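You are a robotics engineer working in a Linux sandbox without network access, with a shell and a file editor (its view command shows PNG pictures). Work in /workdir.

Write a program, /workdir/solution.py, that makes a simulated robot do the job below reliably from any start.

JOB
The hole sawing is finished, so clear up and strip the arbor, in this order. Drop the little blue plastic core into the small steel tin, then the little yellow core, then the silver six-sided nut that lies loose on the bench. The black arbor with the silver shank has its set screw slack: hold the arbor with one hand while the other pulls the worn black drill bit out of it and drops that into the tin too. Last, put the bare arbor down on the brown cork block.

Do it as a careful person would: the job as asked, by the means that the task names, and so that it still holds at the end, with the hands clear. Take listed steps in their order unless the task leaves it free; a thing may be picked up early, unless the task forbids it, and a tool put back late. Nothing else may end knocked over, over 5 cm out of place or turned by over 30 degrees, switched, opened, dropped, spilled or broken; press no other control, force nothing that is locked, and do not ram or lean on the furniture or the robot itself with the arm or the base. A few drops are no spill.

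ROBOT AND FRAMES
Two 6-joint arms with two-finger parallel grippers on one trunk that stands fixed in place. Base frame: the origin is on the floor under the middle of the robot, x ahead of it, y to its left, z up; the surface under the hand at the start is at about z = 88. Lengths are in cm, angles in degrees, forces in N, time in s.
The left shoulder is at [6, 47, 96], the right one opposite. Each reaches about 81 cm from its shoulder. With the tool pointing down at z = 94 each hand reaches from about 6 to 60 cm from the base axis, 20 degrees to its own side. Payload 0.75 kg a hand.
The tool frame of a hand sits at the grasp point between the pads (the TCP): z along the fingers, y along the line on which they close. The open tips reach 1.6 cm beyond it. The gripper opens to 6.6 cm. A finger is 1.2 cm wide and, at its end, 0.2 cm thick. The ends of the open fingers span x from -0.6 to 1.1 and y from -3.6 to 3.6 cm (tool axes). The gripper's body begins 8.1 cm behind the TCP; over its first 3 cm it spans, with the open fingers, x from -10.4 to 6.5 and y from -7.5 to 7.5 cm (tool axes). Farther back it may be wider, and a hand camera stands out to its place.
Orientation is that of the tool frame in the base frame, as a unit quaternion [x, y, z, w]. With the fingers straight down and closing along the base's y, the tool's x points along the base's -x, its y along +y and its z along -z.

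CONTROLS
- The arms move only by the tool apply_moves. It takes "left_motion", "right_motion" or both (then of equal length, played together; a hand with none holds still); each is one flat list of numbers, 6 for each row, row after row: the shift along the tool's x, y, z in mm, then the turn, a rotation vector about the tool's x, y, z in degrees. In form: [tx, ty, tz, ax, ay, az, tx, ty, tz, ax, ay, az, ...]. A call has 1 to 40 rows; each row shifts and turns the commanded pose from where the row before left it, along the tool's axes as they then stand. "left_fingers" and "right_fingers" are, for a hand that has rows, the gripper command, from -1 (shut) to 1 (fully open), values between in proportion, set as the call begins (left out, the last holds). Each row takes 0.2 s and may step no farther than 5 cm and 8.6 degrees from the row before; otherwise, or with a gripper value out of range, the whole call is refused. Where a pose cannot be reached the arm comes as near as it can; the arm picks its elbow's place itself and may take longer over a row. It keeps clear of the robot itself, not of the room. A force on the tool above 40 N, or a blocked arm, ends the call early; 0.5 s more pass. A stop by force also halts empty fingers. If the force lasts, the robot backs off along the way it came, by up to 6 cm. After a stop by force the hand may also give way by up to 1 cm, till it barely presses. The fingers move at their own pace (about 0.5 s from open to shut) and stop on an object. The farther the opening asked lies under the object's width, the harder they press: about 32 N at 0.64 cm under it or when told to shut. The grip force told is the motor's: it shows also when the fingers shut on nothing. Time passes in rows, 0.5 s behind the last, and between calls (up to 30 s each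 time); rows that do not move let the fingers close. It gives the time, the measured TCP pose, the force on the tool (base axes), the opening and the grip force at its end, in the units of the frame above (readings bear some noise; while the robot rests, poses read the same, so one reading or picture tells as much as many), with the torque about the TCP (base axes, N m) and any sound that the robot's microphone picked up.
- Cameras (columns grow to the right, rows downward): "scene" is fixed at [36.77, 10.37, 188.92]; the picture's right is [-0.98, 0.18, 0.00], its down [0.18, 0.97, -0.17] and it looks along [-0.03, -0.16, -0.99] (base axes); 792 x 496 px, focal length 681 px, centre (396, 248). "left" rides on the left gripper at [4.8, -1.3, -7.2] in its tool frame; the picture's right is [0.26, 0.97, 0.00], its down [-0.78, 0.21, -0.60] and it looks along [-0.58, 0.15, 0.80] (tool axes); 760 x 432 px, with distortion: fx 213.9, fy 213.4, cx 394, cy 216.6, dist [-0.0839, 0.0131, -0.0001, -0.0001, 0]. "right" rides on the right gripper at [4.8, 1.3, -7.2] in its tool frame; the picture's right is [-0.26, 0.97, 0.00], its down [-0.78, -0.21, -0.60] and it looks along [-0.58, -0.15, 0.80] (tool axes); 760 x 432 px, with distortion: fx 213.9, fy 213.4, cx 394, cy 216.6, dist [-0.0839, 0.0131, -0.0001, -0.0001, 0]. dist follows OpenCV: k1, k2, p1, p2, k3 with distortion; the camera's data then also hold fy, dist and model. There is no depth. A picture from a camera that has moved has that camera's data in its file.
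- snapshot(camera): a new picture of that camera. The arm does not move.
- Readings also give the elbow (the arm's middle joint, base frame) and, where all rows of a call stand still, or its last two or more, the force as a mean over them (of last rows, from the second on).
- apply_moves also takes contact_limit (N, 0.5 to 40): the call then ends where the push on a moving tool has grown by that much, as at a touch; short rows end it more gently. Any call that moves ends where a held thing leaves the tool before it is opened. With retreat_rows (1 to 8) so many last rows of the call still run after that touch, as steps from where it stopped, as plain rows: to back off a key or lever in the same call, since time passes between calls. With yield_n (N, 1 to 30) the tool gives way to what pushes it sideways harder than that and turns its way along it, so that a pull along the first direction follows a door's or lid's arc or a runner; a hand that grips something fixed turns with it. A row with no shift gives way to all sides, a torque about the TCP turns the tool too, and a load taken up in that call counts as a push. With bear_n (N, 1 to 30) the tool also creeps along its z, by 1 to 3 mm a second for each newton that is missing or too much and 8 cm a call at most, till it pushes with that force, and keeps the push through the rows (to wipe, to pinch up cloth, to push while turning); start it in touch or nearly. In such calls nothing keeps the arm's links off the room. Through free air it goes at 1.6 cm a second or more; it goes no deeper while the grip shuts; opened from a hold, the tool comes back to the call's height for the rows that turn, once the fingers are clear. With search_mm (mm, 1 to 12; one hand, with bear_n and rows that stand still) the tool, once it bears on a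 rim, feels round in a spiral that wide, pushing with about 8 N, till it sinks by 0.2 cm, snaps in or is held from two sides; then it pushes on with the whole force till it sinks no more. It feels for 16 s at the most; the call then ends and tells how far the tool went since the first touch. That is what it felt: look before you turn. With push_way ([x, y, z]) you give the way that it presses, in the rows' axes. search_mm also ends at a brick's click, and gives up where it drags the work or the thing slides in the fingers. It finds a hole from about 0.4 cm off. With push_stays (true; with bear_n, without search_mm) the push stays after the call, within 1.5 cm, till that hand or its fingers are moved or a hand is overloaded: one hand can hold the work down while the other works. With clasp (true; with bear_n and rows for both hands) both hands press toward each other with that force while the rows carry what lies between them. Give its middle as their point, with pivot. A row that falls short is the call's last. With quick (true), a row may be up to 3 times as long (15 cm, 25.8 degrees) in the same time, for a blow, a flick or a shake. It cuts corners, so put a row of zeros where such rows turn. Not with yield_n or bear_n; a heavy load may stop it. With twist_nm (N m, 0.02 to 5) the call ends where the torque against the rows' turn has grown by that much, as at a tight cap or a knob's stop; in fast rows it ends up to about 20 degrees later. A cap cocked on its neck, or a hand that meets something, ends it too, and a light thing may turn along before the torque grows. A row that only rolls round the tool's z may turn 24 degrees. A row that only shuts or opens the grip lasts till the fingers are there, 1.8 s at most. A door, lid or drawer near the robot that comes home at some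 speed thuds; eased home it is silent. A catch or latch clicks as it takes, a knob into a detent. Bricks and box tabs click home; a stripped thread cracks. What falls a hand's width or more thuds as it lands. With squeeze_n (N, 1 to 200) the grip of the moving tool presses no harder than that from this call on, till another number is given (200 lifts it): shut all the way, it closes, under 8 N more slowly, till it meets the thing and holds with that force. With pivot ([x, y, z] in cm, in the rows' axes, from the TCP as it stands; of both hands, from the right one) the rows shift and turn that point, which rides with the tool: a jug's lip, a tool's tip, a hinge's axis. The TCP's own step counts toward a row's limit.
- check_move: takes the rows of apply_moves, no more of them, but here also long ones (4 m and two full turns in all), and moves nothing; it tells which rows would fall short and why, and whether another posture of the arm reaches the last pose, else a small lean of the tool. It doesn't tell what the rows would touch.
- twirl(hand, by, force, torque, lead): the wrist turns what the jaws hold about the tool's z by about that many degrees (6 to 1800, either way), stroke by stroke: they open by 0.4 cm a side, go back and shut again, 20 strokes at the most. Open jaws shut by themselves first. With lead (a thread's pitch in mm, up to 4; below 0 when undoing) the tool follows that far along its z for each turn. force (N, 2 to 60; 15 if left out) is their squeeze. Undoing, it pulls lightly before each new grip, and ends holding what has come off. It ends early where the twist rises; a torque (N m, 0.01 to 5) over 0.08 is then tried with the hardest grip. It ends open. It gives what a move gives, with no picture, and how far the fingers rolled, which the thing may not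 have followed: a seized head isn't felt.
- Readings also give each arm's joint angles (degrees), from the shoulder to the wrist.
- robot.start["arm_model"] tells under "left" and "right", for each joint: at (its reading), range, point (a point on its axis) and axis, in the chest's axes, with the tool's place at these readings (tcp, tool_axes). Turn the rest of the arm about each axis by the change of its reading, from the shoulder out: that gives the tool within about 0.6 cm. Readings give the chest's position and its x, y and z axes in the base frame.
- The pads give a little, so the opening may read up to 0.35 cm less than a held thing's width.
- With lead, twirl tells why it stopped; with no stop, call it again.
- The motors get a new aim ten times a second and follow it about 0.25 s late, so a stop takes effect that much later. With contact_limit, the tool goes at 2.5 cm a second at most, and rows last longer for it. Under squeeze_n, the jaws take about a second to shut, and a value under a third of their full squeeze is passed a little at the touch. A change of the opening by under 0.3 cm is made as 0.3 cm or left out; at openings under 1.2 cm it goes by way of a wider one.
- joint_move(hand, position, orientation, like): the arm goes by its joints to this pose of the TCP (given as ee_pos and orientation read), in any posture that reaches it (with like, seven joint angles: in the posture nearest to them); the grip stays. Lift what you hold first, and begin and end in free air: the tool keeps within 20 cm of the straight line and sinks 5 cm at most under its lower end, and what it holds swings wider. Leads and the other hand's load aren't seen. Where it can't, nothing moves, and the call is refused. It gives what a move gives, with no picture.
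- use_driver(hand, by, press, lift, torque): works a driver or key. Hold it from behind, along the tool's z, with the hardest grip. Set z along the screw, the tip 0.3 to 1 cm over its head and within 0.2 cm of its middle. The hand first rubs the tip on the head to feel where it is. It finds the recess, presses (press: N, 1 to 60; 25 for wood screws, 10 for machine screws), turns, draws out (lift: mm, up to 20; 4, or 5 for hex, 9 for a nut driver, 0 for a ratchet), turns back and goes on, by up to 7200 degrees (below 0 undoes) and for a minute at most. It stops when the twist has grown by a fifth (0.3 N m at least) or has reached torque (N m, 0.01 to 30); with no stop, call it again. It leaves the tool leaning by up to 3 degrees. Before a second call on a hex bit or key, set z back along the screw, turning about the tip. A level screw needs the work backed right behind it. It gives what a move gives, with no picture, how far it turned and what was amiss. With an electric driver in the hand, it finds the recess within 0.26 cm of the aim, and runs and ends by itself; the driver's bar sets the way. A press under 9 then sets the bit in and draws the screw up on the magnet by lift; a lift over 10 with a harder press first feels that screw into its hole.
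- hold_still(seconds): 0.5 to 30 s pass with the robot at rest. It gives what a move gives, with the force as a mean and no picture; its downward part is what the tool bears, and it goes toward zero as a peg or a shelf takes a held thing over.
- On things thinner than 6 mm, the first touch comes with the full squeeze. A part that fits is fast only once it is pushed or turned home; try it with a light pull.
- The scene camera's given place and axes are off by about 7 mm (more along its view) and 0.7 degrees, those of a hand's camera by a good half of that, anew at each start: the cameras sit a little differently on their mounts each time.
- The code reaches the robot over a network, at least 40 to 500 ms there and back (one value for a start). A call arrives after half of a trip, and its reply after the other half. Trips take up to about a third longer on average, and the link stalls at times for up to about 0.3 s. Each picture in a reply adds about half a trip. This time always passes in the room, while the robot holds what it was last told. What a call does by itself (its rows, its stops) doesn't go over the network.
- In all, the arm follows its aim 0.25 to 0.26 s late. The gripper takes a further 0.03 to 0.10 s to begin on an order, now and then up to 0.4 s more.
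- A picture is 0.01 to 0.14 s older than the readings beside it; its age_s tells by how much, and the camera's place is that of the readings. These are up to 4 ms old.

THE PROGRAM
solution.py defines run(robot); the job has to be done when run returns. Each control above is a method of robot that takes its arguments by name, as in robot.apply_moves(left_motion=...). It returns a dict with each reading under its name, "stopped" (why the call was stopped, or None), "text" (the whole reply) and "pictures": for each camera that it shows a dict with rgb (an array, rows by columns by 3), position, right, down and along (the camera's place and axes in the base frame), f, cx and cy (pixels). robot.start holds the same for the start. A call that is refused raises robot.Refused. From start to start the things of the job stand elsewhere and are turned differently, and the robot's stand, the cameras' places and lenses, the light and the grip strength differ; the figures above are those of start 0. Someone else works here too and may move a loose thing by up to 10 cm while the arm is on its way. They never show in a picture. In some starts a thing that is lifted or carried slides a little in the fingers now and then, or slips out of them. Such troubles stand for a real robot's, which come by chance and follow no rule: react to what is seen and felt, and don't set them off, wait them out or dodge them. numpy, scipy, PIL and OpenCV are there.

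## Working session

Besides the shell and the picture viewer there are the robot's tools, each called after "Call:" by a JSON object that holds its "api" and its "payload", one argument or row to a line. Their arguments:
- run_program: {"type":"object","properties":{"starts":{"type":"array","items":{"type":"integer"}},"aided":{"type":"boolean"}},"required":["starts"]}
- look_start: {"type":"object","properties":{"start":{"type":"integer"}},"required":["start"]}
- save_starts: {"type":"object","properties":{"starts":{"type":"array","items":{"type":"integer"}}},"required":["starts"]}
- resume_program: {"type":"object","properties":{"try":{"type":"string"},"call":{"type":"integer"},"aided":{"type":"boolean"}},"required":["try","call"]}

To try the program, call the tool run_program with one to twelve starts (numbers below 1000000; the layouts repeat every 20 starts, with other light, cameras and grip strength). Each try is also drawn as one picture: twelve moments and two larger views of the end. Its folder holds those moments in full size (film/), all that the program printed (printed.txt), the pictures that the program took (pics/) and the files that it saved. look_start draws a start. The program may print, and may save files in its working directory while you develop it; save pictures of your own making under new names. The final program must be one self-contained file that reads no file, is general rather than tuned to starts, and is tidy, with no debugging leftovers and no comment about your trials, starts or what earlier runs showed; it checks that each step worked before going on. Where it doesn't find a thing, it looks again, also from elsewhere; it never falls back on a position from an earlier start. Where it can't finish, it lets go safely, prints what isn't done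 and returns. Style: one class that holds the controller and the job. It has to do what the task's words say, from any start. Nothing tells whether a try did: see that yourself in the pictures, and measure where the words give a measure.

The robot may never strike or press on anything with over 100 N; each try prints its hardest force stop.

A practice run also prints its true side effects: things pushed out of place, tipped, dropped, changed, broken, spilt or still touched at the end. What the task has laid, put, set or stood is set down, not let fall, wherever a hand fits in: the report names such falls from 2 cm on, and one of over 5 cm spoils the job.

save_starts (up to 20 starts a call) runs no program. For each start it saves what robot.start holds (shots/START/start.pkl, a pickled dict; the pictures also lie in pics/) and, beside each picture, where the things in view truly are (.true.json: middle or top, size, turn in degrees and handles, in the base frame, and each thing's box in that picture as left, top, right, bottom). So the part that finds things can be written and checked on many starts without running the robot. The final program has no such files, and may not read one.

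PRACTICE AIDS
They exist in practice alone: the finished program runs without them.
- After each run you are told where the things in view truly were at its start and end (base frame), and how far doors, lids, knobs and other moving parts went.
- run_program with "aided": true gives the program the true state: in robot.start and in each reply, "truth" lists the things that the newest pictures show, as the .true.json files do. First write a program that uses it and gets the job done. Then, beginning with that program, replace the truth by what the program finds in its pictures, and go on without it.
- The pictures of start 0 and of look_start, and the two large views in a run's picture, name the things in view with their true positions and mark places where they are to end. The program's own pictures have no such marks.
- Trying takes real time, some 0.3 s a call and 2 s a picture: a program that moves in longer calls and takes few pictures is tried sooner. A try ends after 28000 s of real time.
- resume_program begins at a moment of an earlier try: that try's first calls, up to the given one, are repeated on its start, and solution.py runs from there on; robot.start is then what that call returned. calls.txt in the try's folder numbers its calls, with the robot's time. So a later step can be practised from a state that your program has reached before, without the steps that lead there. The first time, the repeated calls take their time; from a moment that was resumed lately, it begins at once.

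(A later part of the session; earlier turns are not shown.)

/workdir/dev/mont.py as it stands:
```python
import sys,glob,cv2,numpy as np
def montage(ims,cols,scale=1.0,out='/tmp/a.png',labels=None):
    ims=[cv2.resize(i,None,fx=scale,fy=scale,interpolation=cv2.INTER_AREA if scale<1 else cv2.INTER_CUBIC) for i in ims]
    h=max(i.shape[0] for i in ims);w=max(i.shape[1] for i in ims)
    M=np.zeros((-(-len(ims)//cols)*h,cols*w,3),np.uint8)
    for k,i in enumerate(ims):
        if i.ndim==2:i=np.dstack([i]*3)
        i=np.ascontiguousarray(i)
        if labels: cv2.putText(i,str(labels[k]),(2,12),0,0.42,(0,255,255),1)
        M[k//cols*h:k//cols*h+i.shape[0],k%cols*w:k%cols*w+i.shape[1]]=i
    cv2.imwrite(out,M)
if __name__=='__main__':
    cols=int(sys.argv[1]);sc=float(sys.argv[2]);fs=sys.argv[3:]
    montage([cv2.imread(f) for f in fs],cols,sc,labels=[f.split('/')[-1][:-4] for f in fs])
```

```bash
cd /workdir; cat src/c_vision.py
```

```text
# ---------------------------------------------------------------- seeing

CELL = 0.25
MAP_X, MAP_Y = np.arange(14, 78, CELL), np.arange(-50, 50, CELL)
MAP = grid(MAP_X, MAP_Y, [0]).reshape(len(MAP_X), len(MAP_Y), 3)
SURE = 0.42  # the least score at which a thing counts as seen


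def view_of(picture):
    """A picture with its camera; 'hidden' marks the pixels that tell nothing."""
    rgb = cv2.GaussianBlur(np.asarray(picture["rgb"], np.float32), (0, 0), 0.6)
    axes = np.stack([picture["right"], picture["down"], picture["along"]], 1)
    return SimpleNamespace(
        rgb=rgb, hidden=np.zeros(rgb.shape[:2], np.float32), wood=np.ones(3),
        position=np.array(picture["position"], float), axes=Rotation.from_matrix(axes).as_matrix(),
        focal=np.array([picture["f"], picture.get("fy", picture["f"])], np.float32),
        centre=np.array([picture["cx"], picture["cy"]], np.float32),
        lens=[float(k) for k in picture.get("dist", (0, 0))[:2]])


def project(view, points):
    local = ((points - view.position) @ view.axes).astype(np.float32)
    flat = local[..., :2] / np.maximum(local[..., 2:], 0.01)
    r2 = np.minimum(flat[..., :1] ** 2 + flat[..., 1:] ** 2, 9)
    return view.centre + view.focal * flat * (1 + view.lens[0] * r2 + view.lens[1] * r2 * r2)


def hide(view, corners, margin=3):
    """Marks the pixels that a convex body covers, and some more around them."""
    points = np.concatenate([corners, (corners[:, None] + corners).reshape(-1, 3) / 2])
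    hull = np.int32(cv2.convexHull(np.float32(project(view, points).clip(-5000, 5000))))
    cv2.fillConvexPoly(view.hidden, hull, 1)
    cv2.polylines(view.hidden, [hull], True, 1, 2 * margin)


def sample(view, points):
    """The colours seen at a table of points, relative to the bench's, and which are in sight."""
    pixels = project(view, points)
    hidden = cv2.remap(view.hidden, pixels, None, cv2.INTER_NEAREST, borderValue=1)
    return cv2.remap(view.rgb, pixels, None, cv2.INTER_LINEAR) / view.wood.astype(np.float32), hidden == 0


def take_wood_colour(view, middle, half):
    """Sets the bench's colour from a square of it."""
    steps = np.linspace(-half, half, 40)
    view.wood = np.ones(3)
    colours, seen = sample(view, grid(middle[0] + steps, middle[1] + steps, [BENCH])[None])
    colours = colours[seen] if seen.any() else view.rgb.reshape(-1, 3)
    light = colours.sum(1)
    view.wood = np.median(colours[light >= 0.7 * np.percentile(light, 80)], 0) + 1


def is_wood(colours):
    light = colours.mean(-1)
    return (abs(colours[..., 0] - colours[..., 2]) < 0.13 * (light + 0.2)) & (light > 0.5) & (light < 1.4)


def outline(form, eye, count):
    """Points on a shape's outline as seen from the eye, with outward normals and tints."""
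    ahead = unit(-eye)
    across = unit(np.cross(ahead, np.eye(3)[np.argmin(abs(ahead))]))
    plane = np.stack([across, np.cross(ahead, across)], 1)

    def flat(points):
        return (points - eye) @ plane / np.maximum((points - eye) @ ahead, 0.01)[:, None]

    hulls = [corners[cv2.convexHull(np.float32(flat(corners) * 1000), returnPoints=False)[:, 0]]
             for corners, _ in form.parts]
    sides = [np.roll(flat(hull), -1, 0) - flat(hull) for hull in hulls]
    ends = [np.r_[0, np.cumsum(length(side))] for side in sides]
    spacing = sum(end[-1] for end, part in zip(ends, form.parts) if part[1] is not None) / count
    found = []
    for i, (hull, (_, tint)) in enumerate(zip(hulls, form.parts)):
        if tint is None:
            continue
        at = np.interp(np.arange(spacing / 2, ends[i][-1], spacing), ends[i], range(len(ends[i])))
        first = at.astype(int) % len(hull)
        edges = np.roll(hull, -1, 0)[first] - hull[first]
        points = hull[first] + edges * (at % 1)[:, None]
        normals = unit(np.cross(edges, points - eye))
        normals *= np.sign(((points - hull.mean(0)) * normals).sum(1, keepdims=True))
        keep = np.ones(len(points), bool)
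        for j, other in enumerate(hulls):
            if form.solid and j != i:
                offset = flat(points + 0.1 * normals)[:, None] - flat(other)
                left = sides[j][:, 0] * offset[..., 1] - sides[j][:, 1] * offset[..., 0]
                keep &= (left.min(1) < 0) & (left.max(1) > 0)
        found.append(np.c_[points, normals, np.tile(tint, (len(points), 1))][keep])
    found = np.concatenate(found)
    return found[:, :3], found[:, 3:6], found[:, 6:]


def strength(step, tints):
    """How clearly steps in colour go the way of the tints, up to 1."""
    steel = np.hypot(1.3 * step.sum(-1), 6 * (step[..., 2] - step[..., 0]))
    return np.tanh(np.where(tints.any(-1), (step * tints).sum(-1), steel))


def contrast(view, form, places, gap, count=130):
    """For places that lie close together: how well the picture shows that outline, up to 1."""
    middle = np.median(places[:, :3], 0)
    points, normals, tints = outline(form, (view.position - middle) @ axes_of(places[0]), count)
    gap = max(gap, 1.3 * length(view.position - middle) / view.focal[0])
    colours, seen = sample(view, at_place(np.r_[points - gap * normals, points + gap * normals], places))
    count = len(points)
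    seen = seen[:, :count] & seen[:, count:]
    total = (strength(colours[:, :count] - colours[:, count:], tints) * seen).sum(1)
    return total / np.maximum(0.8 * seen.sum(1) + 0.2 * count, 0.55 * count)


def refine(view, form, place, slack, expected=None):
    """The best place near the given one, and its contrast.
    slack: how far each of the six numbers may plausibly lie from the expected ones."""
    rng = np.random.default_rng(0)
    slack = np.maximum(slack, 1e-4)
    expected = place if expected is None else expected
    ray = unit(place[:3] - view.position)
    depth = np.r_[ray, 0, 0, 0] * min(slack[2], 0.6) / max(abs(ray[2]), 0.3)
    first = np.diag(np.minimum(slack, [0.25, 0.25, 0.1, 4, 4, 4]) ** 2) + np.outer(depth, depth)
    spread = first
    for gap in (0.3, 0.25, 0.2, 0.15, 0.1, 0.1, 0, 0, 0, 0, 0):
        places = rng.multivariate_normal(place, spread + 0.002 * first, 160, method="cholesky")
        places[0] = place
        scores = contrast(view, form, places, gap)
        best = np.argsort(0.012 * (((places - expected) / slack) ** 2).sum(1) - scores)[:24]
        offsets = places[best] - place
        place, spread = places[best].mean(0), offsets.T @ offsets / len(best)
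    return place, contrast(view, form, place[None], 0.12)[0]


def likeness(view, name, place):
    """How well what lies within and around an outline suits the thing, from 0 to 1."""
    def colours(points):
        found, seen = sample(view, at_place(points, place)[None])
        return (found[seen] if seen.any() else found[0]) + 0.02

    def light(points, percent=50):
        return np.percentile(colours(points).mean(1), percent)

    def blueness(points, percent=50):
        return np.percentile(np.log(colours(points)) @ [-1, 0, 1], percent)

    eye = (view.position - place[:3]) @ axes_of(place)
    if name.endswith("core"):
        tinge = blueness(post(0.6, -0.6, 0.6, 12))
        suits = ramp(tinge, 0.25, 0.42) if name == "blue core" else ramp(-tinge, 0, 0.12)
        bore = 1 - light(ring(0.1, 1)) / light(ring(0.65, 1))
        suits *= 0.85 if abs(place[4]) > 45 else 0.6 + 0.4 * ramp(bore, 0.05, 0.2)
    elif name == "nut":
        face, hole, rim = light(ring(1.0)), light(ring(0.35)), ring(1.28, 0, 12)
        corners = colours(rim[::2]).mean() - colours(rim[1::2]).mean()
        suits = (ramp(corners / (abs(face - light(ring(1.8))) + 0.1), 0.03, 0.25)
                 * ramp(face - hole, 0.03, 0.15) * ramp((face - light(ring(0.58))) / (abs(face - hole) + 0.01), 0.3, 0.7))
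    elif name == "tin":
        mouth = np.r_[ring(1, 0, 8), ring(2, 0, 16), ring(2.9)]
        below = length((mouth + (mouth - eye) * TIN_HEIGHT / max(eye[2], 0.1))[:, :2])
        floor, wall = mouth[below < 3.2], mouth[below > 4.2]
        suits = ((ramp(light(floor), 0.55, 0.85) if len(floor) > 14 else 1)
                 * (ramp(-light(wall, 70), -1.0, -0.85) if len(wall) > 14 else 1))
    elif name == "cork block":
        patch = grid(np.arange(-1, 1.1, 0.4), np.arange(-1, 1.1, 0.4), [0])
        found, seen = sample(view, at_place(patch, place) + at_place(grid([-4, 0, 4], [-1.5, 1.5], [0]), place)[:, None] - place[:3])
        speckles = np.median(abs(np.diff(found[..., 2])), 1)[seen.mean(1) > 0.7]
        suits = ramp(np.percentile(speckles, 40), 0.015, 0.03) if len(speckles) else 0.8
    elif name == "arbor":
        shank = rod(0.2, -3.8, -2.2)
        suits = ramp(light(shank) - light(rod(0.7, -0.6, 1.4)), 0, 0.15) * ramp(blueness(shank), -0.25, -0.05)
    elif name == "bit":
        beyond = [contrast(view, shape([(rod(0.3, x - 1, x + 1), DARK)]), place[None], 0.2)[0] for x in (-6, 6)]
        suits = ramp(-max(beyond), -0.45, -0.2)
    else:
        return ramp(contrast(view, shape([BIT_END]), place[None], 0.15)[0], 0.15, 0.35)
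    points, normals, _ = outline(SHAPES[name], eye, 60)
    bare = is_wood(colours(points + 0.8 * normals)).mean()
    if name == "arbor" and place[2] > BENCH + CORK_HEIGHT:
        return suits
    return suits * (ramp(bare, 0.55, 0.85) if name == "bit" else ramp(bare, 0.25, 0.55))


def search(view, name, spot, radius, rests, doubt):
    """The best place of a thing within the radius of a spot, and its score.
    doubt: how far its height may be off, as the camera's place isn't known exactly."""
    form = SHAPES[name]
    step = 0.5 if name == "cork block" else 0.28
    steps = np.arange(-(radius // step), radius // step + 1) * step
    fits = []
    for height, pitch, yaws in rests:
        places = [grid(spot[0] + steps, spot[1] + steps, [BENCH + height], [yaw], [pitch], [0]) for yaw in yaws]
        scores = np.concatenate([contrast(view, form, part, step, 60) for part in places])
        places = np.concatenate(places)
        slack = np.array([1.5, 1.5, doubt, 25 if len(yaws) > 1 else 0, 5 * doubt, 4 * doubt])
        for _ in range(min(2 + int(radius / 2), len(steps))):
            start = places[np.argmax(scores)]
            scores[(length(places[:, :2] - start[:2]) < 0.9) & (abs(wrap(places[:, 3] - start[3])) < 90)] = -1
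            place, score = refine(view, form, start, slack)
            fits.append((place, score * likeness(view, name, place)))
    return max(fits, key=lambda fit: fit[1])


def fit_fingers(view, opening):
    """For a view in the tool frame: how far the fingertips show from their place, and how well."""
    form = shape([(part, DARK) for part in finger_parts(opening, 0, 1)]
                 + [(part, None) for part in finger_parts(opening, 1, 3)])
    steps = np.arange(-1.0, 1.01, 0.1)
    places = grid(steps, steps, [-0.5, 0, 0.5], [0], [0], [0])
    start = places[np.argmax(contrast(view, form, places, 0.2))]
    place, score = refine(view, form, start, np.array([2.0, 2, 2, 0, 0, 0]), np.zeros(6))
    return place[:3], score


def blur(image, size):
    return cv2.GaussianBlur(np.float32(image), (0, 0), size / CELL)


def disc(radius):
    return cv2.getStructuringElement(cv2.MORPH_ELLIPSE, (2 * int(radius / CELL) + 1,) * 2)


def widen(area, radius):
    return cv2.dilate(np.uint8(area), disc(radius)) > 0


def depth_in(area):
    """How far each cell of the map lies within an area."""
    return CELL * cv2.distanceTransform(np.uint8(area), cv2.DIST_L2, 5)


def map_value(table, points):
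    cells = np.rint((points[..., :2] - MAP[0, 0, :2]) / CELL).astype(int).clip(0, np.array(table.shape) - 1)
    return table[cells[..., 0], cells[..., 1]]


def read_bench(view):
    """Areas of the map: what is in sight, the bench's extent, and where something lies."""
    colours, seen = sample(view, MAP + BENCH * UP)
    light, wood = colours.mean(-1), seen & is_wood(blur(colours, 0.3))
    _, labels, stats, _ = cv2.connectedComponentsWithStats(cv2.morphologyEx(np.uint8(wood), cv2.MORPH_OPEN, disc(1.5)))
    large = np.flatnonzero(stats[:, cv2.CC_STAT_AREA] * CELL ** 2 > 150)
    points = cv2.findNonZero(np.uint8(np.isin(labels, large[large > 0])))
    extent = np.zeros(wood.shape, np.uint8)
    if points is not None:
        cv2.fillConvexPoly(extent, cv2.convexHull(points), 1)
    around = (blur(light * wood, 3) + 0.01) / (blur(wood, 3) + 0.01)
    odd = seen & (~wood | (blur(light, 0.3) < 0.72 * around) | (light > 1.17 * around))
    clutter = cv2.morphologyEx(cv2.morphologyEx(np.uint8(odd), cv2.MORPH_CLOSE, disc(0.75)), cv2.MORPH_OPEN, disc(0.25))
    return seen, extent > 0, clutter > 0


def footprint(view, name, place):
    """The area of the map that a thing covers in a view from above."""
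    area = np.zeros(MAP.shape[:2], np.uint8)
    for corners, _ in SHAPES[name].parts:
        rays = at_place(corners, place) - view.position
        points = view.position + rays * (BENCH - view.position[2]) / rays[:, 2:]
        cells = np.rint((points - MAP[0, 0])[:, 1::-1] / CELL).astype(np.int32)
        cv2.fillConvexPoly(area, cv2.convexHull(cells), 1)
    return area > 0


def likely_spots(view, name, area, count):
    """The spots in an area of the map where a blob of the thing's size and colour shows best."""
    inner, outer, height, tint = SHAPES[name].blob
    rings = np.r_[ring(inner, BENCH + height, 12), ring(outer, BENCH + height, 12)]
    spots, found = MAP[area], [np.zeros(0)]
    for first in range(0, len(spots), 10000):
        colours, seen = sample(view, spots[first:first + 10000, None] + rings)
        steps = strength(0.5 * (colours[:, :12] - colours[:, 12:]), tint)
        plain = 1 - strength(0.3 * (colours[:, 12:] - 1), STEEL)
        found.append(np.sort(np.maximum(steps, 0) * plain * seen[:, :12], 1)[:, 2:9].mean(1))
    scores = np.zeros(area.shape, np.float32)
    scores[area] = np.concatenate(found)
    scores = blur(scores, 1.5 if name == "bit" else 0.12 * outer)
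    peaks = (scores == cv2.dilate(scores, disc(max(outer, 1.5)))) & (scores > 0.004)
    return MAP[peaks][np.argsort(-scores[peaks])[:count]]


def find_all(view, name, area, doubt):
    """The places in an area of the map where the thing seems to lie, the likeliest first."""
    radius = {"tin": 2.3, "cork block": 3.1, "arbor": 1.5, "bit": 1.5}.get(name, 0.6)
    spots = likely_spots(view, name, area, {"nut": 12, "arbor": 5, "bit": 8}.get(name, 4))
    fits = [search(view, name, spot, radius, SHAPES[name].rests, doubt) for spot in spots]
    return [(place, score) for place, score in sorted(fits, key=lambda fit: -fit[1]) if score > 0.1]
```

```bash
cd /workdir; sed -n 1,320p src/d_job.py
```

```text
# ---------------------------------------------------------------- the job

SIDES = ("left", "right")
PARKS = {"left": (np.array([12.0, 24, 106]), facing(-80, 0)),
         "right": (np.array([12.0, -24, 106]), facing(80, 0))}
# How far a joint's command has to lead it, going down and going up; refined as the arm moves.
LEADS = np.array([[-0.2, -2.0, -1.2, -0.2, -0.3, -0.3], [0.2, 0.0, 0.0, 0.2, 0.2, 0.3]])
CLUTTER_HEIGHT = 3.2
HIGH, LOW = 8.0, 4.2  # of a hand and its load above the bench, to pass over the tin or the rest
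TOO_HARD = 1.6  # the strain from which a thing counts as out of reach
TRIES = 14


class Job:
    """Drives both arms and does the job."""

    def __init__(self, robot):
        self.robot = robot
        self.reply = robot.start
        self.arms = {}
        for side in SIDES:
            position, axes = self.pose(side)
            view = view_of(robot.start["pictures"][side])
            self.arms[side] = SimpleNamespace(
                command=(position, axes), leads=LEADS.copy(), parked=False, load=None,
                camera=((view.position - position) @ axes, axes.T @ view.axes), mounts=[])
        self.scene = None  # the last view from above, with the areas of the map read from it
        self.shift = np.zeros(3)  # what the hand cameras say has to be added to its places
        self.room = None  # for each cell of the map, the distance to what lies on the bench
        self.places = {}
        self.misses = []  # (name, place) where the scene camera saw a thing that wasn't there
        self.left_over_tin = set()

    # ------------------------------------------------------------ the steps

    def work(self):
        steps = [("the blue core is not in the tin", lambda: self.clear_away("blue core")),
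                 ("the yellow core is not in the tin", lambda: self.clear_away("yellow core")),
                 ("the nut is not in the tin", lambda: self.clear_away("nut")),
                 ("the bit is not out of the arbor", self.strip_arbor),
                 ("the bit is not in the tin", lambda: self.clear_away("bit")),
                 ("the arbor is not on the cork block", self.lay_arbor)]
        try:
            while steps:
                self.persist(steps[0][1])
                steps.pop(0)
        except RuntimeError as trouble:
            print(f"Giving up: {trouble}. Not done: " + "; ".join(text for text, _ in steps) + ".")
        for side in SIDES:
            try:
                self.persist(lambda: self.withdraw(side))
            except RuntimeError:
                print(f"The {side} hand could not be withdrawn.")

    def persist(self, step):
        """Calls a step, which does what comes next, till it finds that it is done."""
        for _ in range(TRIES):
            try:
                if step():
                    return
            except (InterruptedError, self.robot.Refused) as mishap:
                print(f"Trying again: {mishap}")
        raise RuntimeError("too many tries")

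    def clear_away(self, name):
        if name in self.left_over_tin:
            if self.survey(name, only_new=True) is None:
                return True
            self.left_over_tin.remove(name)
        if self.fetch("right", name):
            self.drop_in_tin("right")
        return False

    def strip_arbor(self):
        if self.arms["right"].load and self.arms["right"].load.name == "bit":
            self.set_down("right", *self.pose("right"), BENCH)
        return self.fetch("left", "arbor", to_pull=True) and self.pull_bit()

    def lay_arbor(self):
        if not self.holder("arbor") and self.arbor_on_cork():
            return True
        if self.fetch("left", "arbor"):
            self.lay_on_cork("left")
        return False

    def withdraw(self, side):
        if self.arms[side].load:
            self.set_down(side, *self.free_spot(side, 0), BENCH)
        self.stand_aside(side)
        return True

    # ------------------------------------------------------------ handling

    def holder(self, name):
        return next((side for side, arm in self.arms.items() if arm.load and arm.load.name == name), None)

    def fetch(self, taker, name, to_pull=False):
        """Takes a thing, or brings it to where that hand can. Tells whether the hand has it."""
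        side = self.holder(name)
        if side is None:
            place = self.find(name)
            ease = {hand: strain(hand, *grips(name, place)).min()
                    for hand, arm in self.arms.items() if not arm.load}
            direct = strain(taker, *grips(name, place, to_pull)).min() < TOO_HARD
            side = taker if direct else min(ease, key=ease.get)
            if ease[side] > 3 * TOO_HARD:
                self.misses.append((name, place - np.r_[self.shift, 0, 0, 0]))
                raise InterruptedError(f"the {name} seems out of reach")
            self.pick(side, name, place, to_pull and direct)
        load = self.arms[side].load
        if side == taker and (load.to_pull or not to_pull):
            return True
        spot = self.free_spot(side, 0, lambda places: strain(taker, *grips(name, places, to_pull)).min(-1))
        self.set_down(side, *spot, BENCH)
        return False

    def pick(self, side, name, place, to_pull):
        form, arm = SHAPES[name], self.arms[side]
        position, axes = self.best_grip(side, name, place, to_pull)
        self.travel(side, position - 8 * axes[:, 2], axes, FULL_OPENING)
        place = self.confirm(side, name, place)
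        position, axes = self.best_grip(side, name, place, to_pull, axes)
        if abs(wrap(place_of(position, self.pose(side)[1].T @ axes)[3])) > 25:
            self.reach(side, position - 8 * axes[:, 2], axes)
        for distance in (3.8, 1.2):
            self.reach(side, position - distance * axes[:, 2], axes, opening=form.opening)
            place = self.follow(side, name, place)
            positions, choices = grips(name, place, to_pull)
            nearest = np.argmin(length((choices - axes).reshape(-1, 9)))
            position, axes = positions[nearest], choices[nearest]
        if form.depth > 1:
            self.reach(side, position + 0.7 * UP, axes)
            self.touch(side, position - 0.8 * UP, axes)
        else:
            self.reach(side, position, axes)
        self.take_hold(side, name, place)
        arm.load.to_pull = to_pull
        position, axes = self.pose(side)
        self.move(side, [(position + 2.5 * UP, axes)])

    def take_hold(self, side, name, place):
        """Shuts the fingers on a thing and notes how it sits in them."""
        position, axes = self.pose(side)
        low, high = SHAPES[name].widths
        if not low < self.set_fingers(side, 0) < high:
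            self.set_fingers(side, SHAPES[name].opening)
            raise InterruptedError(f"the fingers did not close on the {name}")
        self.arms[side].load = SimpleNamespace(
            name=name, position=(place[:3] - position) @ axes * [1, 0, 1], axes=axes.T @ axes_of(place),
            tool_axes=axes, place=place, to_pull=False)

    def let_go(self, side, gap):
        self.arms[side].load = None
        self.set_fingers(side, self.reply[side + "_width"] + gap)

    def set_down(self, side, position, axes, level):
        """Brings the load over a pose, lowers it till it rests on the level, and lets go."""
        position = position + (level - self.lowest(side, position, axes, load_only=True)) * UP
        self.travel(side, position + (BENCH + LOW - level) * UP, axes)
        self.reach(side, position + 1.0 * UP, axes)
        self.touch(side, position - 1.8 * UP, axes)
        name, place = self.arms[side].load.name, self.load_place(side)
        self.let_go(side, 2.6)
        self.places[name] = place
        self.move(side, [(self.pose(side)[0] + 2.5 * UP, axes)])

    def drop_in_tin(self, side):
        name = self.arms[side].load.name
        tin = self.known("tin")
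        offset, axes = self.best_release(side, tin)
        above = offset + max(HIGH - TIN_HEIGHT - self.lowest(side, offset, axes), 0) * UP
        if name == "bit":
            above -= 0.7 * (offset + self.low_end(side, axes)) * [1, 1, 0]
        lean = np.degrees(np.arcsin(-axes[2, 0]))
        steep = axes @ turn(1, lean - np.clip(lean, -40, 40))
        distance = max(7.0, (HIGH - TIN_HEIGHT - self.lowest(side, np.zeros(3), steep)) / -steep[2, 2])
        self.travel(side, tin[:3] - distance * steep[:, 2], steep)
        tin = self.confirm(side, "tin", tin)
        for goal in (above, offset):
            self.reach(side, tin[:3] + goal, axes)
            tin = self.follow(side, "tin", tin)
        if length((self.pose(side)[0] - tin[:3] - offset)[:2]) > 0.6:
            self.reach(side, tin[:3] + offset, axes)
        self.check_loads(side)
        self.let_go(side, 1.2)
        self.left_over_tin.add(name)
        self.move(side, [(tin[:3] + offset + 2.5 * UP, axes)])

    def low_end(self, side, axes):
        """Where the held bit's lower end lies from the TCP."""
        load = self.arms[side].load
        along = (axes @ load.axes)[..., 0]
        return axes @ load.position - np.sign(along[..., 2:]) * BIT_HALF * along

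    def pull_bit(self):
        """The left hand holds the arbor low over the bench and the right one draws the bit."""
        def pulling(places):
            position, axes = bit_grip(places)
            drawn = position + 7 * axes_of(places)[..., 0]
            return sum(self.cost("right", at, axes, 3.0) for at in (position, drawn, position - 8 * axes[..., 2])) / 2

        self.stand_aside("right")
        self.travel("left", *self.free_spot("left", LOW, pulling))
        arbor = self.load_place("left")
        position, axes = bit_grip(arbor)
        self.travel("right", position - 8 * axes[:, 2], axes, FULL_OPENING)
        for distance, radius in ((4.0, 2.5), (1.8, 1.0), (0.0, 0.6)):
            self.check_loads("left")
            arbor = self.follow("right", "arbor with bit", arbor, radius)
            position, axes = bit_grip(arbor)
            self.reach("right", position - distance * axes[:, 2], axes, opening=SHAPES["bit"].opening)
        along = axes_of(arbor)[:, 0]
        self.take_hold("right", "bit", np.r_[arbor[:3] + BIT_SEAT * along, arbor[3:]])
        self.move("right", [(self.pose("right")[0] + 7 * along, axes)], step=0.6)
        self.check_loads("left")
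        self.stand_aside("left")
        return True

    def lay_on_cork(self, side):
        load = self.arms[side].load
        cork = self.known("cork block")
        turns = np.arange(0, 360, 5.0)
        positions, choices = self.poses_with_load(side, cork, turns)
        across = np.sin(np.radians(turns + load.place[3] - cork[3])) ** 2
        best = np.argmin(strain(side, positions, choices) + 1.5 * across ** 2 + 0.3 * across
                         + self.crowding(side, positions, choices, 5.0))
        offset, axes = positions[best] - cork[:3], choices[best]
        lift = (LOW - CORK_HEIGHT) * UP
        self.travel(side, cork[:3] + offset + lift - 1.5 * unit(axes[:, 2] * [1, 1, 0]), axes)
        cork = self.confirm(side, "cork block", cork)
        self.reach(side, cork[:3] + offset + lift, axes)
        cork = self.follow(side, "cork block", cork)
        self.set_down(side, cork[:3] + offset, axes, BENCH + CORK_HEIGHT)

    def arbor_on_cork(self):
        arbor = self.survey("arbor")
        if arbor is None or "cork block" not in self.places:
            return False
        cork = self.places["cork block"]
        return all(abs((arbor - cork)[:3] @ axes_of(cork)) < [4.8, 2.6, 2.5])

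    # ------------------------------------------------------------ planning

    def load_place(self, side, position=None, axes=None):
        load = self.arms[side].load
        if position is None:
            position, axes = self.pose(side)
        return place_of(position + axes @ load.position, axes @ load.axes)

    def load_points(self, side):
        """The load's corners in the tool frame."""
        load = self.arms[side].load
        if not load:
            return np.zeros((0, 3))
        return carried(SHAPES["arbor with bit" if load.to_pull else load.name].corners, load.position, load.axes)

    def lowest(self, side, position, axes, load_only=False):
        """The height of the lowest point of a hand and its load."""
        points = self.load_points(side)
        if not load_only:
            points = np.r_[points, finger_points(3.0), HAND_BODY]
        return carried(points, position, axes)[..., 2].min(-1)

    def clearance(self, points):
        """How far points are from the tin's wall and from whatever else lies on the bench."""
        gap = np.maximum(map_value(self.room, points - self.shift), points[..., 2] - BENCH - CLUTTER_HEIGHT)
        if "tin" in self.places:
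            offset = points - self.places["tin"][:3]
            gap = np.minimum(gap, np.maximum(abs(length(offset[..., :2]) - TIN_RADIUS), offset[..., 2]))
        return gap

    def crowding(self, side, positions, axes, opening):
        """A cost for poses that bring the hand near to things."""
        fingers = self.clearance(carried(finger_points(opening), positions, axes)).min(-1)
        body = carried(HAND_BODY, positions, axes)
        body = np.minimum(self.clearance(body), body[..., 2] - BENCH).min(-1)
        return excess(-fingers, -1.4, 1.0) + excess(-body, -2.6, 1.3)

    def cost(self, side, positions, axes, opening):
        return strain(side, positions, axes) + self.crowding(side, positions, axes, opening)

    def best_grip(self, side, name, place, to_pull, near=None):
        positions, axes = grips(name, place, to_pull)
        costs = (self.cost(side, positions, axes, SHAPES[name].opening)
                 + 0.5 * self.cost(side, positions - 8 * axes[..., 2], axes, FULL_OPENING)
                 + 2.0 * (axes[:, 2, 0] + (0.45 if name == "bit" else 0.15)) ** 2)
        if near is not None:
            costs += 0.5 * length((axes - near).reshape(-1, 9))
        return positions[np.argmin(costs)], axes[np.argmin(costs)]

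    def poses_with_load(self, side, spots, turns):
        """Tool poses that stand the load on spots, as it lay but turned about the vertical."""
        load = self.arms[side].load
        axes = turn(2, turns) @ load.tool_axes
        middle = load.position + load.axes @ [-0.5 if load.name == "arbor" else 0, 0, 0]
        height = -self.lowest(side, -axes @ middle, axes, load_only=True)
        return spots[..., :3] + height[..., None] * UP - axes @ middle, axes

    def free_spot(self, side, lift, next_cost=None):
        """A pose that has the load over free bench, where what comes next is easy too."""
        load = self.arms[side].load
        choices = grid(np.arange(24, 52, 2.0), np.arange(-15, 19, 3.0), [BENCH + lift], np.arange(0, 360, 15))
        free = map_value(self.scene.free, choices - np.r_[self.shift, 0])
        choices, free = choices[free > min(3, free.max() - 1)], free[free > min(3, free.max() - 1)]
        positions, axes = self.poses_with_load(side, choices, choices[:, 3])
        places = np.c_[positions + axes @ load.position, choices[:, 3] + load.place[3],
                       np.tile(load.place[4:], (len(choices), 1))]
        points = carried(self.load_points(side)[::5], positions, axes) - self.shift
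        costs = (self.cost(side, positions, axes, 5.0) + excess(-free, -6.5, 2.5)
                 + excess(-map_value(self.scene.free, points).min(-1), -3.5, 2)
                 + 0.01 * length(positions - self.pose(side)[0])
                 + 0.1 * length((axes - self.pose(side)[1]).reshape(-1, 9)))
        if next_cost:
            costs += next_cost(places)
        return positions[np.argmin(costs)], axes[np.argmin(costs)]

    def best_release(self, side, tin):
        """From where to drop the load: the tool's offset from the rim's middle, and its axes."""
```

```bash
cd /workdir; sed -n 320,600p src/d_job.py
```

```text
        """From where to drop the load: the tool's offset from the rim's middle, and its axes."""
        load = self.arms[side].load
        choices = grid(range(0, 360, 10), range(-65, 66, 5), [-1.0, -0.3, 0.5])
        axes = facing(choices[:, 0], choices[:, 1])
        outward = unit((tin[:3] - SHOULDERS[side]) * [1, 1, 0])
        costs = 0.25 * choices[:, 2] + ((choices[:, 1] - 15) / 70) ** 2
        if load.name == "bit":
            # Slanted and with its foot at the far wall, so that it falls to lie across the tin.
            along = unit(self.low_end(side, axes) - axes @ load.position)
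            slant = np.degrees(np.arccos(-along[:, 2]))
            toward = unit(along * [1, 1, 0])
            offsets = 2.4 * toward + (choices[:, 2:] - 2.2) * UP - self.low_end(side, axes)
            costs += ((slant - 20) / 12) ** 2 + excess(slant, 35, 3) + 0.5 * (1 - toward @ outward)
        else:
            # Side by side in the near half, which leaves room for the bit's foot.
            aside = {"blue core": 0.9, "yellow core": -0.9}.get(load.name, 0) * np.cross(UP, outward)
            offsets = aside - 0.7 * outward + choices[:, 2:] * UP - axes @ load.position
        costs += (self.cost(side, tin[:3] + offsets, axes, self.reply[side + "_width"] + 1.2)
                  + 0.7 * strain(side, tin[:3] + offsets + 4 * UP, axes))
        return offsets[np.argmin(costs)], axes[np.argmin(costs)]

    # ------------------------------------------------------------ looking

    def known(self, name):
        return self.places[name] if name in self.places else self.find(name)

    def find(self, name):
        """Where a thing lies, as seen from above or else by a hand."""
        for _ in range(2):
            place = self.survey(name)
            if place is None:
                place = self.look_around(name)
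            if place is not None:
                return place
        raise RuntimeError(f"the {name} is nowhere to be seen")

    def survey(self, name, only_new=False):
        """Clears the scene camera's view, maps the bench and looks for a thing on it."""
        for side in sorted(SIDES, key=lambda hand: bool(self.arms[hand].load)):
            self.stand_aside(side)
        view = view_of(self.robot.snapshot(camera="scene")["pictures"]["scene"])
        for side in SIDES:
            self.hide_arm(view, side)
        take_wood_colour(view, (48, 0), 18)
        seen, extent, clutter = read_bench(view)
        if self.scene:
            extent, clutter = extent | self.scene.extent, np.where(seen, clutter, self.scene.clutter)
        self.scene = SimpleNamespace(view=view, extent=extent, clutter=clutter, others=[])
        for other in ("tin", "cork block"):
            self.places[other] = self.best_seen(view, other, 0.05, self.shift)
            if self.places[other] is None:
                del self.places[other]
            else:
                clutter |= footprint(view, other, self.places[other] - np.r_[self.shift, 0, 0, 0])
        if name in ("tin", "cork block"):
            place = self.places.get(name)
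        else:
            place = self.best_seen(view, name, 0.05, self.shift, only_new)
            if place is not None:
                clutter = clutter & ~widen(footprint(view, name, place - np.r_[self.shift, 0, 0, 0]), 0.8)
        self.scene.clutter = clutter
        self.scene.free = depth_in(extent & ~clutter)
        self.room = depth_in(~(clutter & extent)) - depth_in(clutter & extent)
        return place

    def best_seen(self, view, name, doubt, shift, only_new=False):
        """The likeliest place of a thing in a view, passing over those that proved wrong."""
        fits = []
        if name != "tin" and "tin" in self.places:
            hide(view, at_place(TIN_WALL, self.places["tin"]) - shift, 1)
        if name not in ("tin", "cork block") and "cork block" in self.places:
            cork = self.places["cork block"]
            if name == "arbor":
                rests = [(height + CORK_HEIGHT, pitch, yaws) for height, pitch, yaws in SHAPES[name].rests]
                fits.append(search(view, name, cork[:3] - shift, 4.0, rests, doubt))
            hide(view, at_place(SHAPES["cork block"].corners, cork) - shift, 1)
        hands = {"tin": ["right"], "cork block": ["left"]}.get(name, SIDES)
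        ranked = []
        for place, score in fits + find_all(view, name, widen(self.scene.extent, 1), doubt):
            misses = sum(what == name and length((at - place)[:2]) < 1.5 for what, at in self.misses)
            distance = min(length(place[:3] - SHOULDERS[hand]) for hand in hands)
            score *= 1 - 0.6 * ramp(distance, 72, 82)
            self.scene.others.append((name, place))
            if (score > 0.5 and not misses) if only_new else (score > SURE and misses < 3):
                ranked.append((score * 0.6 ** misses, place + np.r_[shift, 0, 0, 0]))
        return max(ranked, key=lambda entry: entry[0])[1] if ranked else None

    def look_around(self, name):
        """Looks for a thing with the free hands, from above the bench."""
        for side, outward in (("right", -1), ("left", 1)):
            if self.arms[side].load:
                continue
            for x, y, yaw in ((30, 30, 20), (36, 16, 35), (28, 4, 60), (42, 28, 0)):
                self.travel(side, np.array([x, outward * y, BENCH + 16]), facing(-outward * yaw, 0), FULL_OPENING)
                place = self.best_seen(self.hand_view(side, np.array([x + 8, outward * y])), name, 0.8, np.zeros(3))
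                if place is not None:
                    return place
            self.stand_aside(side)
        return None

    def hide_arm(self, view, side):
        position, axes = self.pose(side)
        hand = np.r_[finger_points(self.reply[side + "_width"]), HAND_BODY, self.load_points(side)]
        wrist, elbow = position - HAND * axes[:, 2], np.array(self.reply[side + "_elbow"])
        link = grid([-4, 4], [-4, 4], [0])
        hide(view, np.r_[carried(hand[::2], position, axes), link + wrist] - self.shift, 14)
        hide(view, np.r_[link + wrist, link + elbow] - self.shift, 14)

    def hand_view(self, side, near):
        """A picture from a hand, its camera's place set right by where the fingertips show."""
        arm, opening = self.arms[side], self.reply[side + "_width"]
        view = view_of(self.robot.snapshot(camera=side)["pictures"][side])
        take_wood_colour(view, near, 10)
        own = SimpleNamespace(**{**vars(view), "position": arm.camera[0], "axes": arm.camera[1]})
        if not arm.load and opening > FULL_OPENING - 0.2:
            arm.mounts.append(fit_fingers(own, FULL_OPENING))
        best = sorted(arm.mounts, key=lambda fit: -fit[1])[:3]
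        offset = np.median([fit[0] for fit in best if fit[1] > best[0][1] - 0.05] or [np.zeros(3)], 0)
        own.position = own.position - offset
        view.position = view.position - self.pose(side)[1] @ offset
        for first in range(len(FINGER) - 1):
            for part in finger_parts(opening, first, first + 1):
                hide(own, part)
        if arm.load:
            for corners, _ in SHAPES[arm.load.name].parts:
                hide(own, carried(corners, arm.load.position, arm.load.axes), 8)
        take_wood_colour(view, near, 10)
        return view

    def confirm(self, side, name, place):
        """The first look with a hand at what the scene camera saw."""
        rests = SHAPES[name].rests
        if name in ("arbor", "bit", "cork block"):
            rests = [(place[2] - BENCH, rests[0][1], place[3] + np.arange(-18, 19, 6))]
        seen_at = place - np.r_[self.shift, 0, 0, 0]
        try:
            found = self.sight(side, name, place, 4.2, rests)
        except InterruptedError:
            self.misses.append((name, seen_at))
            raise
        self.misses += [(what, at) for what, at in self.scene.others
                        if what == name and length((at - seen_at)[:2]) > 3]
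        self.scene.others = [entry for entry in self.scene.others if entry[0] != name]
        change = (found - place)[:3] * [1, 1, 0]
        if name not in ("tin", "cork block") and length(self.shift + change) < 3.5:
            self.shift = self.shift + change
            for other in self.places.keys() - {name}:
                self.places[other] = self.places[other] + np.r_[change, 0, 0, 0]
        return found

    def follow(self, side, name, place, radius=1.2):
        """Another look at a thing from nearer by."""
        upright = name == "tin" or name.endswith("core") and abs(place[4]) < 45
        pitch = place[4] if name == "arbor with bit" else min((rest[1] for rest in SHAPES[name].rests),
                                                               key=lambda rest: abs(rest - place[4]))
        yaws = place[3] + np.array([0] if upright else [-8, -4, 0, 4, 8])
        return self.sight(side, name, place, radius, [(place[2] - BENCH, pitch, yaws)])

    def sight(self, side, name, near, radius, rests):
        place, score = search(self.hand_view(side, near), name, near, radius, rests, 0.8)
        if score < SURE or abs(place[2] - near[2]) > 2.0:
            self.places.pop(name, None)
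            raise InterruptedError(f"the {side} hand does not see the {name} where it was")
        self.places[name] = place
        return place

    # ------------------------------------------------------------ moving

    def pose(self, side):
        return (np.array(self.reply[side + "_ee_pos"], float),
                Rotation.from_quat(self.reply[side + "_orientation"]).as_matrix())

    def check_loads(self, needed):
        """Notes what has slipped out of the fingers."""
        for side, arm in self.arms.items():
            if arm.load and self.reply[side + "_width"] < 0.5 * SHAPES[arm.load.name].widths[0]:
                name, place = arm.load.name, self.load_place(side)
                arm.load = None
                print(f"The {name} slipped out of the {side} hand.")
                if "tin" in self.places and length((place - self.places["tin"])[:2]) < TIN_RADIUS + 2:
                    self.left_over_tin.add(name)
        if needed and not self.arms[needed].load:
            raise InterruptedError(f"the {needed} hand is empty")

    def send(self, side, rows, opening=None):
        arm = self.arms[side]
        arm.parked, loaded = False, bool(arm.load)
        order = {side + "_motion": [float(number) for number in np.ravel(rows)]}
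        if opening is not None:
            order[side + "_fingers"] = float(np.clip(2 * opening / FULL_OPENING - 1, -1, 1))
        self.reply = self.robot.apply_moves(**order)
        stopped = self.reply["stopped"]
        if stopped:
            arm.command = self.pose(side)
            self.reply = self.robot.hold_still(seconds=1.0)
        self.check_loads(side if loaded else None)
        if stopped:
            raise InterruptedError(stopped)

    def set_fingers(self, side, opening):
        self.send(side, np.zeros((3, 6)), opening)
        return self.reply[side + "_width"]

    def move(self, side, poses, step=2.2, opening=None, start=None):
        """Runs the tool through the poses, leading each joint by what it is known to lag."""
        arm, each = self.arms[side], np.arange(6)
        began = joints = joints_for(side, *self.pose(side))
        pose, command = start or self.pose(side), arm.command
        if start:
            joints = joints_for(side, *start)
        lead, rising, rows = wrap(joints_for(side, *command) - joints), np.zeros(6, int), []
        for goal in poses:
            for aim in joints_for(side, *glide(side, pose, goal, step)):
                change = wrap(aim - joints)
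                moves = abs(change) > 0.06
                if not start:
                    rising = np.where(moves, change > 0, rising)
                    lead = np.where(moves, arm.leads[rising, each], lead)
                joints = np.where(moves, aim, joints)
                following = pose_for(side, aim + lead)
                rows += rows_between(command, following)
                command = following
            pose = goal
        rows.append(np.zeros(6))
        for first in range(0, len(rows), 40):
            self.send(side, rows[first:first + 40], opening)
        arm.command = command
        if not start:
            ended = joints_for(side, *self.pose(side))
            lag = np.clip(wrap(joints_for(side, *command) - ended), -4, 4)
            learned = wrap(ended - began) * (2 * rising - 1) > 0.1
            arm.leads[rising[learned], each[learned]] = lag[learned]

    def reach(self, side, position, axes, opening=None):
        for _ in range(2):
            self.move(side, [(position, axes)], 1.5, opening)
            if length(self.pose(side)[0] - position) < 0.2:
                break

    def touch(self, side, deepest, axes):
        """Lowers the tool in small steps till it stops following."""
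        aim, _ = self.pose(side)
        while aim[2] > deepest[2] and self.pose(side)[0][2] - aim[2] < 0.3:
            self.move(side, [(aim - 0.25 * UP, axes)], start=(aim, axes))
            aim = aim - 0.25 * UP

    def travel(self, side, position, axes, opening=None):
        """Backs off along the tool, crosses above what lies on the bench, and comes in again."""
        load = self.arms[side].load
        for height in (LOW, HIGH) if load and load.name == "arbor" else (HIGH,):
            ends = [(at - facing_to[:, 2] * max(BENCH + height - self.lowest(side, at, facing_to), 0)
                     / max(-facing_to[2, 2], 0.5), facing_to) for at, facing_to in (self.pose(side), (position, axes))]
            positions, turns = glide(side, *ends, 2.2)
            positions += np.maximum(BENCH + height - self.lowest(side, positions, turns), 0)[:, None] * UP
            points = carried(np.r_[self.load_points(side), HAND_BODY], positions, turns)
            if height == HIGH or self.clearance(points).min() > 0.5:
                break
        self.move(side, [ends[0], *zip(positions, turns), (position, axes)], 2.5, opening)

    def stand_aside(self, side):
        """Takes a hand out of the way: off the bench if it is empty, else to its own side of it."""
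        arm = self.arms[side]
        if arm.parked:
            return
        if arm.load:
            outward = 1 if side == "left" else -1
            self.travel(side, *self.free_spot(side, LOW, lambda places: excess(-outward * places[:, 1], -18, 4)))
        else:
            position, axes = PARKS[side]
            self.travel(side, position, axes)
            self.reply = self.robot.joint_move(hand=side, position=position.tolist(),
                                               orientation=Rotation.from_matrix(axes).as_quat().tolist())
            arm.command = position, axes
        arm.parked = True


def run(robot):
    Job(robot).work()
```

```bash
cd /workdir; cat dev/wrap.py dev/sv.py dev/lib.py dev/summ.py; ls dev
```

```text
# ================================================================ DEV
import pickle as _pk, time as _tm
np.set_printoptions(precision=1, suppress=True, linewidth=200)
_TN = {'tin': 'small tin', 'nut': 'arbor nut', 'arbor': 'drill arbor', 'arbor with bit': 'drill arbor', 'cork block': 'sanding block', 'bit': 'worn pilot drill bit'}
class _Rob:
    def __init__(s, r): s._r = r; s.start = r.start; s.Refused = r.Refused; s.truth = []; s.n = 0; s.fmax = 0
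    def __getattr__(s, k):
        def f(**a):
            r = getattr(s._r, k)(**a); s.n += 1
            if k == 'snapshot':
                s.truth = r.get('truth', [])
                _T.update({t['name']: (t['centre'], t.get('tilt')) for t in s.truth if 'centre' in t})
            else:
                s.fmax = max([s.fmax] + [length(np.array(r[h + '_wrist_force'])) for h in SIDES])
                if r['stopped']: _log('STOP', s.n, r['stopped'][:200])
            return r
        return f
_F = open('dev.txt', 'w'); _S = []; _T = {}
def _log(*a): print(*a, file=_F, flush=True)
_search = search
_J = None; _IN = [0]
def _err(name, pl):
    c = [np.array(t['centre']) for t in _J.robot.truth if t['name'] == _TN.get(name, 'plastic core offcut')]
    return min((pl[:3] - x for x in c), key=length) - UP * {'tin': 3, 'cork block': 1.5, 'nut': .35}.get(name, 0) if c else ''
def search(view, name, spot, radius, rests, doubt):
    pl, sc = _search(view, name, spot, radius, rests, doubt)
    if _IN[0]:
        _log(f'   {_J.robot.n} sight {name} {sc:.2f} like {likeness(view, name, pl):.2f}', pl, 'd', pl[:3] - spot[:3], 'err', _err(name, pl))
        _S.append(dict(n=_J.robot.n, name=name, spot=spot, radius=radius, rests=rests, place=pl, score=sc,
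                       view=dict(vars(view), rgb=cv2.imencode('.png', np.uint8(view.rgb + .5))[1], hidden=np.packbits(view.hidden > 0))))
    return pl, sc
_fa = find_all
_LAST = {}
def find_all(view, name, area, doubt):
    r = _fa(view, name, area, doubt)
    if name in ('tin', 'cork block') and r and name in _LAST and length(_LAST[name] - r[0][0][:3]) < 1: return r
    if r: _LAST[name] = r[0][0][:3]
    _log(f'   {_J.robot.n} all {name}', [(f'{s:.2f}', np.round(p[:2]).astype(int).tolist()) for p, s in r[:4]], 'err', _err(name, r[0][0]) if r else ''); return r
def _wrap(k):
    f = getattr(Job, k)
    def g(s, *a, **kw):
        _IN[0] += k == 'sight'
        if k != 'sight': _log(s.robot.n, 't=%.0f' % s.reply['t'], k, *[x for x in a if isinstance(x, str)], 'Fmax %.0f' % s.robot.fmax); s.robot.fmax = 0
        try: r = f(s, *a, **kw)
        except InterruptedError as e:
            if not getattr(e, 'seen', 0): _log('!!', k, e); e.seen = 1
            raise
        finally: _IN[0] -= k == 'sight'
        if k in ('best_grip', 'best_release', 'free_spot'):
            p, A = r; p = p + (a[1][:3] if k == 'best_release' else 0)
            _log('   ->', p, 'yaw %.0f lean %.0f' % (np.degrees(np.arctan2(-A[0, 1], A[1, 1])), np.degrees(np.arcsin(-A[2, 0]))), 'strain %.2f crowd %.2f' % (strain(a[0], p, A), s.crowding(a[0], p, A, 4.0)))
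        if k in ('take_hold', 'touch'): _log('   at', s.pose(a[0])[0], 'w', s.reply[a[0] + '_width'], s.arms[a[0]].load.position if s.arms[a[0]].load else a[1])
        return r
    setattr(Job, k, g)
for _k in 'sight pick best_grip best_release free_spot take_hold touch set_down drop_in_tin pull_bit lay_on_cork survey look_around let_go'.split(): _wrap(_k)
def run(robot):
    global _J
    _J = Job(_Rob(robot))
    try: _J.work()
    finally: _pk.dump(_S, open('sights.pkl', 'wb')); _log('end t=%.0f calls %d' % (_J.reply['t'], _J.robot.n), 'mounts', {h: [round(float(f[1]), 2) for f in _J.arms[h].mounts] for h in SIDES}, [_T.get(n) for n in ('small tin', 'worn pilot drill bit', 'sanding block', 'drill arbor')])
from lib import *
def loadS(d):
    S=pickle.load(open(glob.glob(f'/workdir/runs/{d}*/sights.pkl')[0] if not glob.glob(f'/workdir/runs/{d}/sights.pkl') else f'/workdir/runs/{d}/sights.pkl','rb'))
    return S
def vw(s):
    v=SimpleNamespace(**s['view']);v.rgb=cv2.imdecode(v.rgb,1).astype(np.float32);v.hidden=np.unpackbits(v.hidden)[:v.rgb.size//3].reshape(v.rgb.shape[:2]).astype(np.float32);return v
def show(s,v=None,pl=None,px=150):
    v=v or vw(s);pl=s['place'] if pl is None else pl;n=s['name']
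    half=min(230,213*{'tin':7,'cork block':10,'arbor':7,'arbor with bit':9,'bit':7}.get(n,3)/length(pl[:3]-v.position))
    return draw(v,[(SHAPES[n],pl)],pl,half,px/half)
if __name__=='__main__':
    ims=[];L=[]
    for a in sys.argv[1:]:
        d,ns=a.split(':');S=loadS(d)
        for s in S:
            if str(s['n']) in ns.split(',') or s['name'] in ns.split(','): ims.append(show(s));L.append(f"{d[-9:]} {s['n']} {s['score']:.2f}")
    montage(ims,4,labels=L)
import sys,pickle,json,glob,time
sys.path.insert(0,'/workdir/dev')
from mont import montage
for f in sorted(glob.glob('/workdir/src/*.py')): exec(compile(open(f).read(),f,'exec'))
np.set_printoptions(precision=2,suppress=True,linewidth=170)
def draw(view,fits,centre,half=60,scale=3,gamma=.7):
    uv=project(view,np.array(centre[:3],float));o=uv-half
    im=cv2.warpAffine((255*(view.rgb[...,::-1]/255)**gamma*(1-.3*view.hidden[...,None]*[1,1,0])).astype(np.uint8),np.float32([[scale,0,-o[0]*scale],[0,scale,-o[1]*scale]]),(int(2*half*scale),int(2*half*scale)),flags=cv2.INTER_CUBIC)
    for form,pl in fits:
        A=axes_of(pl);P,N,T=outline(form,(view.position-pl[:3])@A,130)
        for q in (project(view,P@A.T+pl[:3])-o)*scale: cv2.circle(im,(int(round(q[0])),int(round(q[1]))),1,(0,0,255),-1)
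    return im
def tool(r,h): return np.array(r[h+'_ee_pos']),Rotation.from_quat(r[h+'_orientation']).as_matrix()
import sys,glob,re,ast,numpy as np
for pre in sys.argv[1:]:
  for d in sorted(glob.glob(f'/workdir/runs/{pre}*')):
    L=open(d+'/dev.txt').read().split('\n');sc={};out=[];fm=0
    for i,l in enumerate(L):
        m=re.match(r'\s+(\d+) sight (.*?) (-?\d\.\d\d) like',l)
        if m: sc.setdefault(m[2],[]).append(float(m[3]))
        m=re.search(r'Fmax (\d+)',l)
        if m: fm=max(fm,int(m[1]))
        if l.startswith('!!'): out.append('  '+l[:90]+' | '+(L[i-1].strip()[:110] if 'sight' in l else L[i-1][:60]))
        if l.startswith('STOP') or 'look_around' in l: out.append('  '+l[:150])
        m=re.search(r'strain (\S+) crowd (\S+)',l)
        if m and (float(m[1])>1.3 or float(m[2])>1.0): out.append('  '+' '.join(L[i-1].split()[:1]+L[i-1].split()[2:-2])+l)
    e=[l for l in L if l.startswith('end')]
    fin=''
    if e:
        try:
            T=ast.literal_eval(e[0][e[0].index('}')+2:]);b=np.array(T[1][0])-T[0][0];a=np.array(T[3][0])-T[2][0]
            fin=f'bit r{np.hypot(*b[:2]):.1f} z{b[2]+3:.1f} arbor r{np.hypot(*a[:2]):.1f} z{a[2]:.1f}'
        except Exception as x: fin='?'
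    print(d.split('/')[-1],e[0].split('mounts')[0] if e else 'NO END',f'F{fm}',fin,'relays',sum(' set_down' in l for l in L)-1,'min',{k[:5]+k[10:]:min(v) for k,v in sc.items()})
    print('\n'.join(out)) if out else 0
__pycache__
base.py
ctl.py
geo.py
lag.py
lib.py
mont.py
reg1.py
summ.py
sv.py
t_arb.py
t_col.py
t_fing.py
t_hand.py
t_map.py
t_nut.py
t_show.py
t_sur.py
t_sur2.py
tips.py
tips2.py
wrap.py
zoom0.py
zoom1.py
```

```bash
cd /workdir/dev; export OMP_NUM_THREADS=1; python3 sv.py 009_start1:60,68,76,81,86,147 009_start4:nut 009_start11:nut; grep -n "" ../runs/009_start1/dev.txt | sed -n 55,85p
```

```text
55:   58 sight nut 0.47 like 0.61 [25.9  7.5 89.3  0.5  1.   1.6] d [-0.  -0.3 -0. ] err [0.1 0.4 0.7]
56:   60 sight nut 0.00 like 0.00 [25.5  8.2 88.9 -1.2 -4.4 -3.5] d [-0.4  0.7 -0.4] err [-0.3  1.1  0.3]
57:!! sight the right hand does not see the nut where it was
58:60 t=103 survey nut Fmax 23
59:   63 all nut [('0.99', [26, 6]), ('0.16', [56, 11])] err [-0.  -0.6  0.1]
60:63 t=110 pick right nut Fmax 14
61:63 t=110 best_grip right nut Fmax 0
62:   -> [26.2  7.5 89.5] yaw 127 lean 35 strain 0.02 crowd 0.00
63:   65 sight nut 0.49 like 0.60 [25.9  7.8 89.4 60.   0.1  3.1] d [ 0.  -0.1  0.7] err [0.1 0.7 0.8]
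64:65 t=118 best_grip right nut Fmax 7
65:   -> [26.2  7.4 90.3] yaw 120 lean 35 strain 0.00 crowd 0.02
66:   68 sight nut 0.00 like 0.00 [26.   7.5 89.4 61.9 -0.5  2.3] d [ 0.  -0.2 -0.1] err [0.2 0.4 0.7]
67:!! sight the right hand does not see the nut where it was
68:68 t=122 survey nut Fmax 14
69:   71 all nut [('0.99', [26, 6]), ('0.14', [56, 11])] err [-0.  -0.6  0.1]
70:71 t=127 pick right nut Fmax 14
71:71 t=127 best_grip right nut Fmax 0
72:   -> [26.2  7.4 89.5] yaw 126 lean 35 strain 0.01 crowd 0.00
73:   73 sight nut 0.70 like 1.00 [25.6  8.2 88.8  5.2 -0.8 -0.6] d [-0.3  0.5  0.1] err [-0.2  1.1  0.1]
74:73 t=136 best_grip right nut Fmax 5
75:   -> [25.9  7.9 89.6] yaw 125 lean 35 strain 0.02 crowd 0.00
76:   76 sight nut 0.15 like 0.19 [25.9  7.6 89.3  0.2  1.6  2.2] d [ 0.2 -0.6  0.5] err [0.1 0.5 0.6]
77:!! sight the right hand does not see the nut where it was
78:76 t=139 survey nut Fmax 13
79:   79 all nut [('0.99', [26, 7]), ('0.17', [56, 11])] err [-0.  -0.6  0.1]
80:79 t=146 pick right nut Fmax 15
81:79 t=146 best_grip right nut Fmax 0
82:   -> [25.9  7.9 89.5] yaw 127 lean 35 strain 0.05 crowd 0.00
83:   81 sight nut 0.01 like 0.01 [25.9  7.8 89.4 58.9 -0.9  1.7] d [ 0.3 -0.5  0.7] err [0.1 0.7 0.7]
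84:!! sight the right hand does not see the nut where it was
85:81 t=155 survey nut Fmax 6
```

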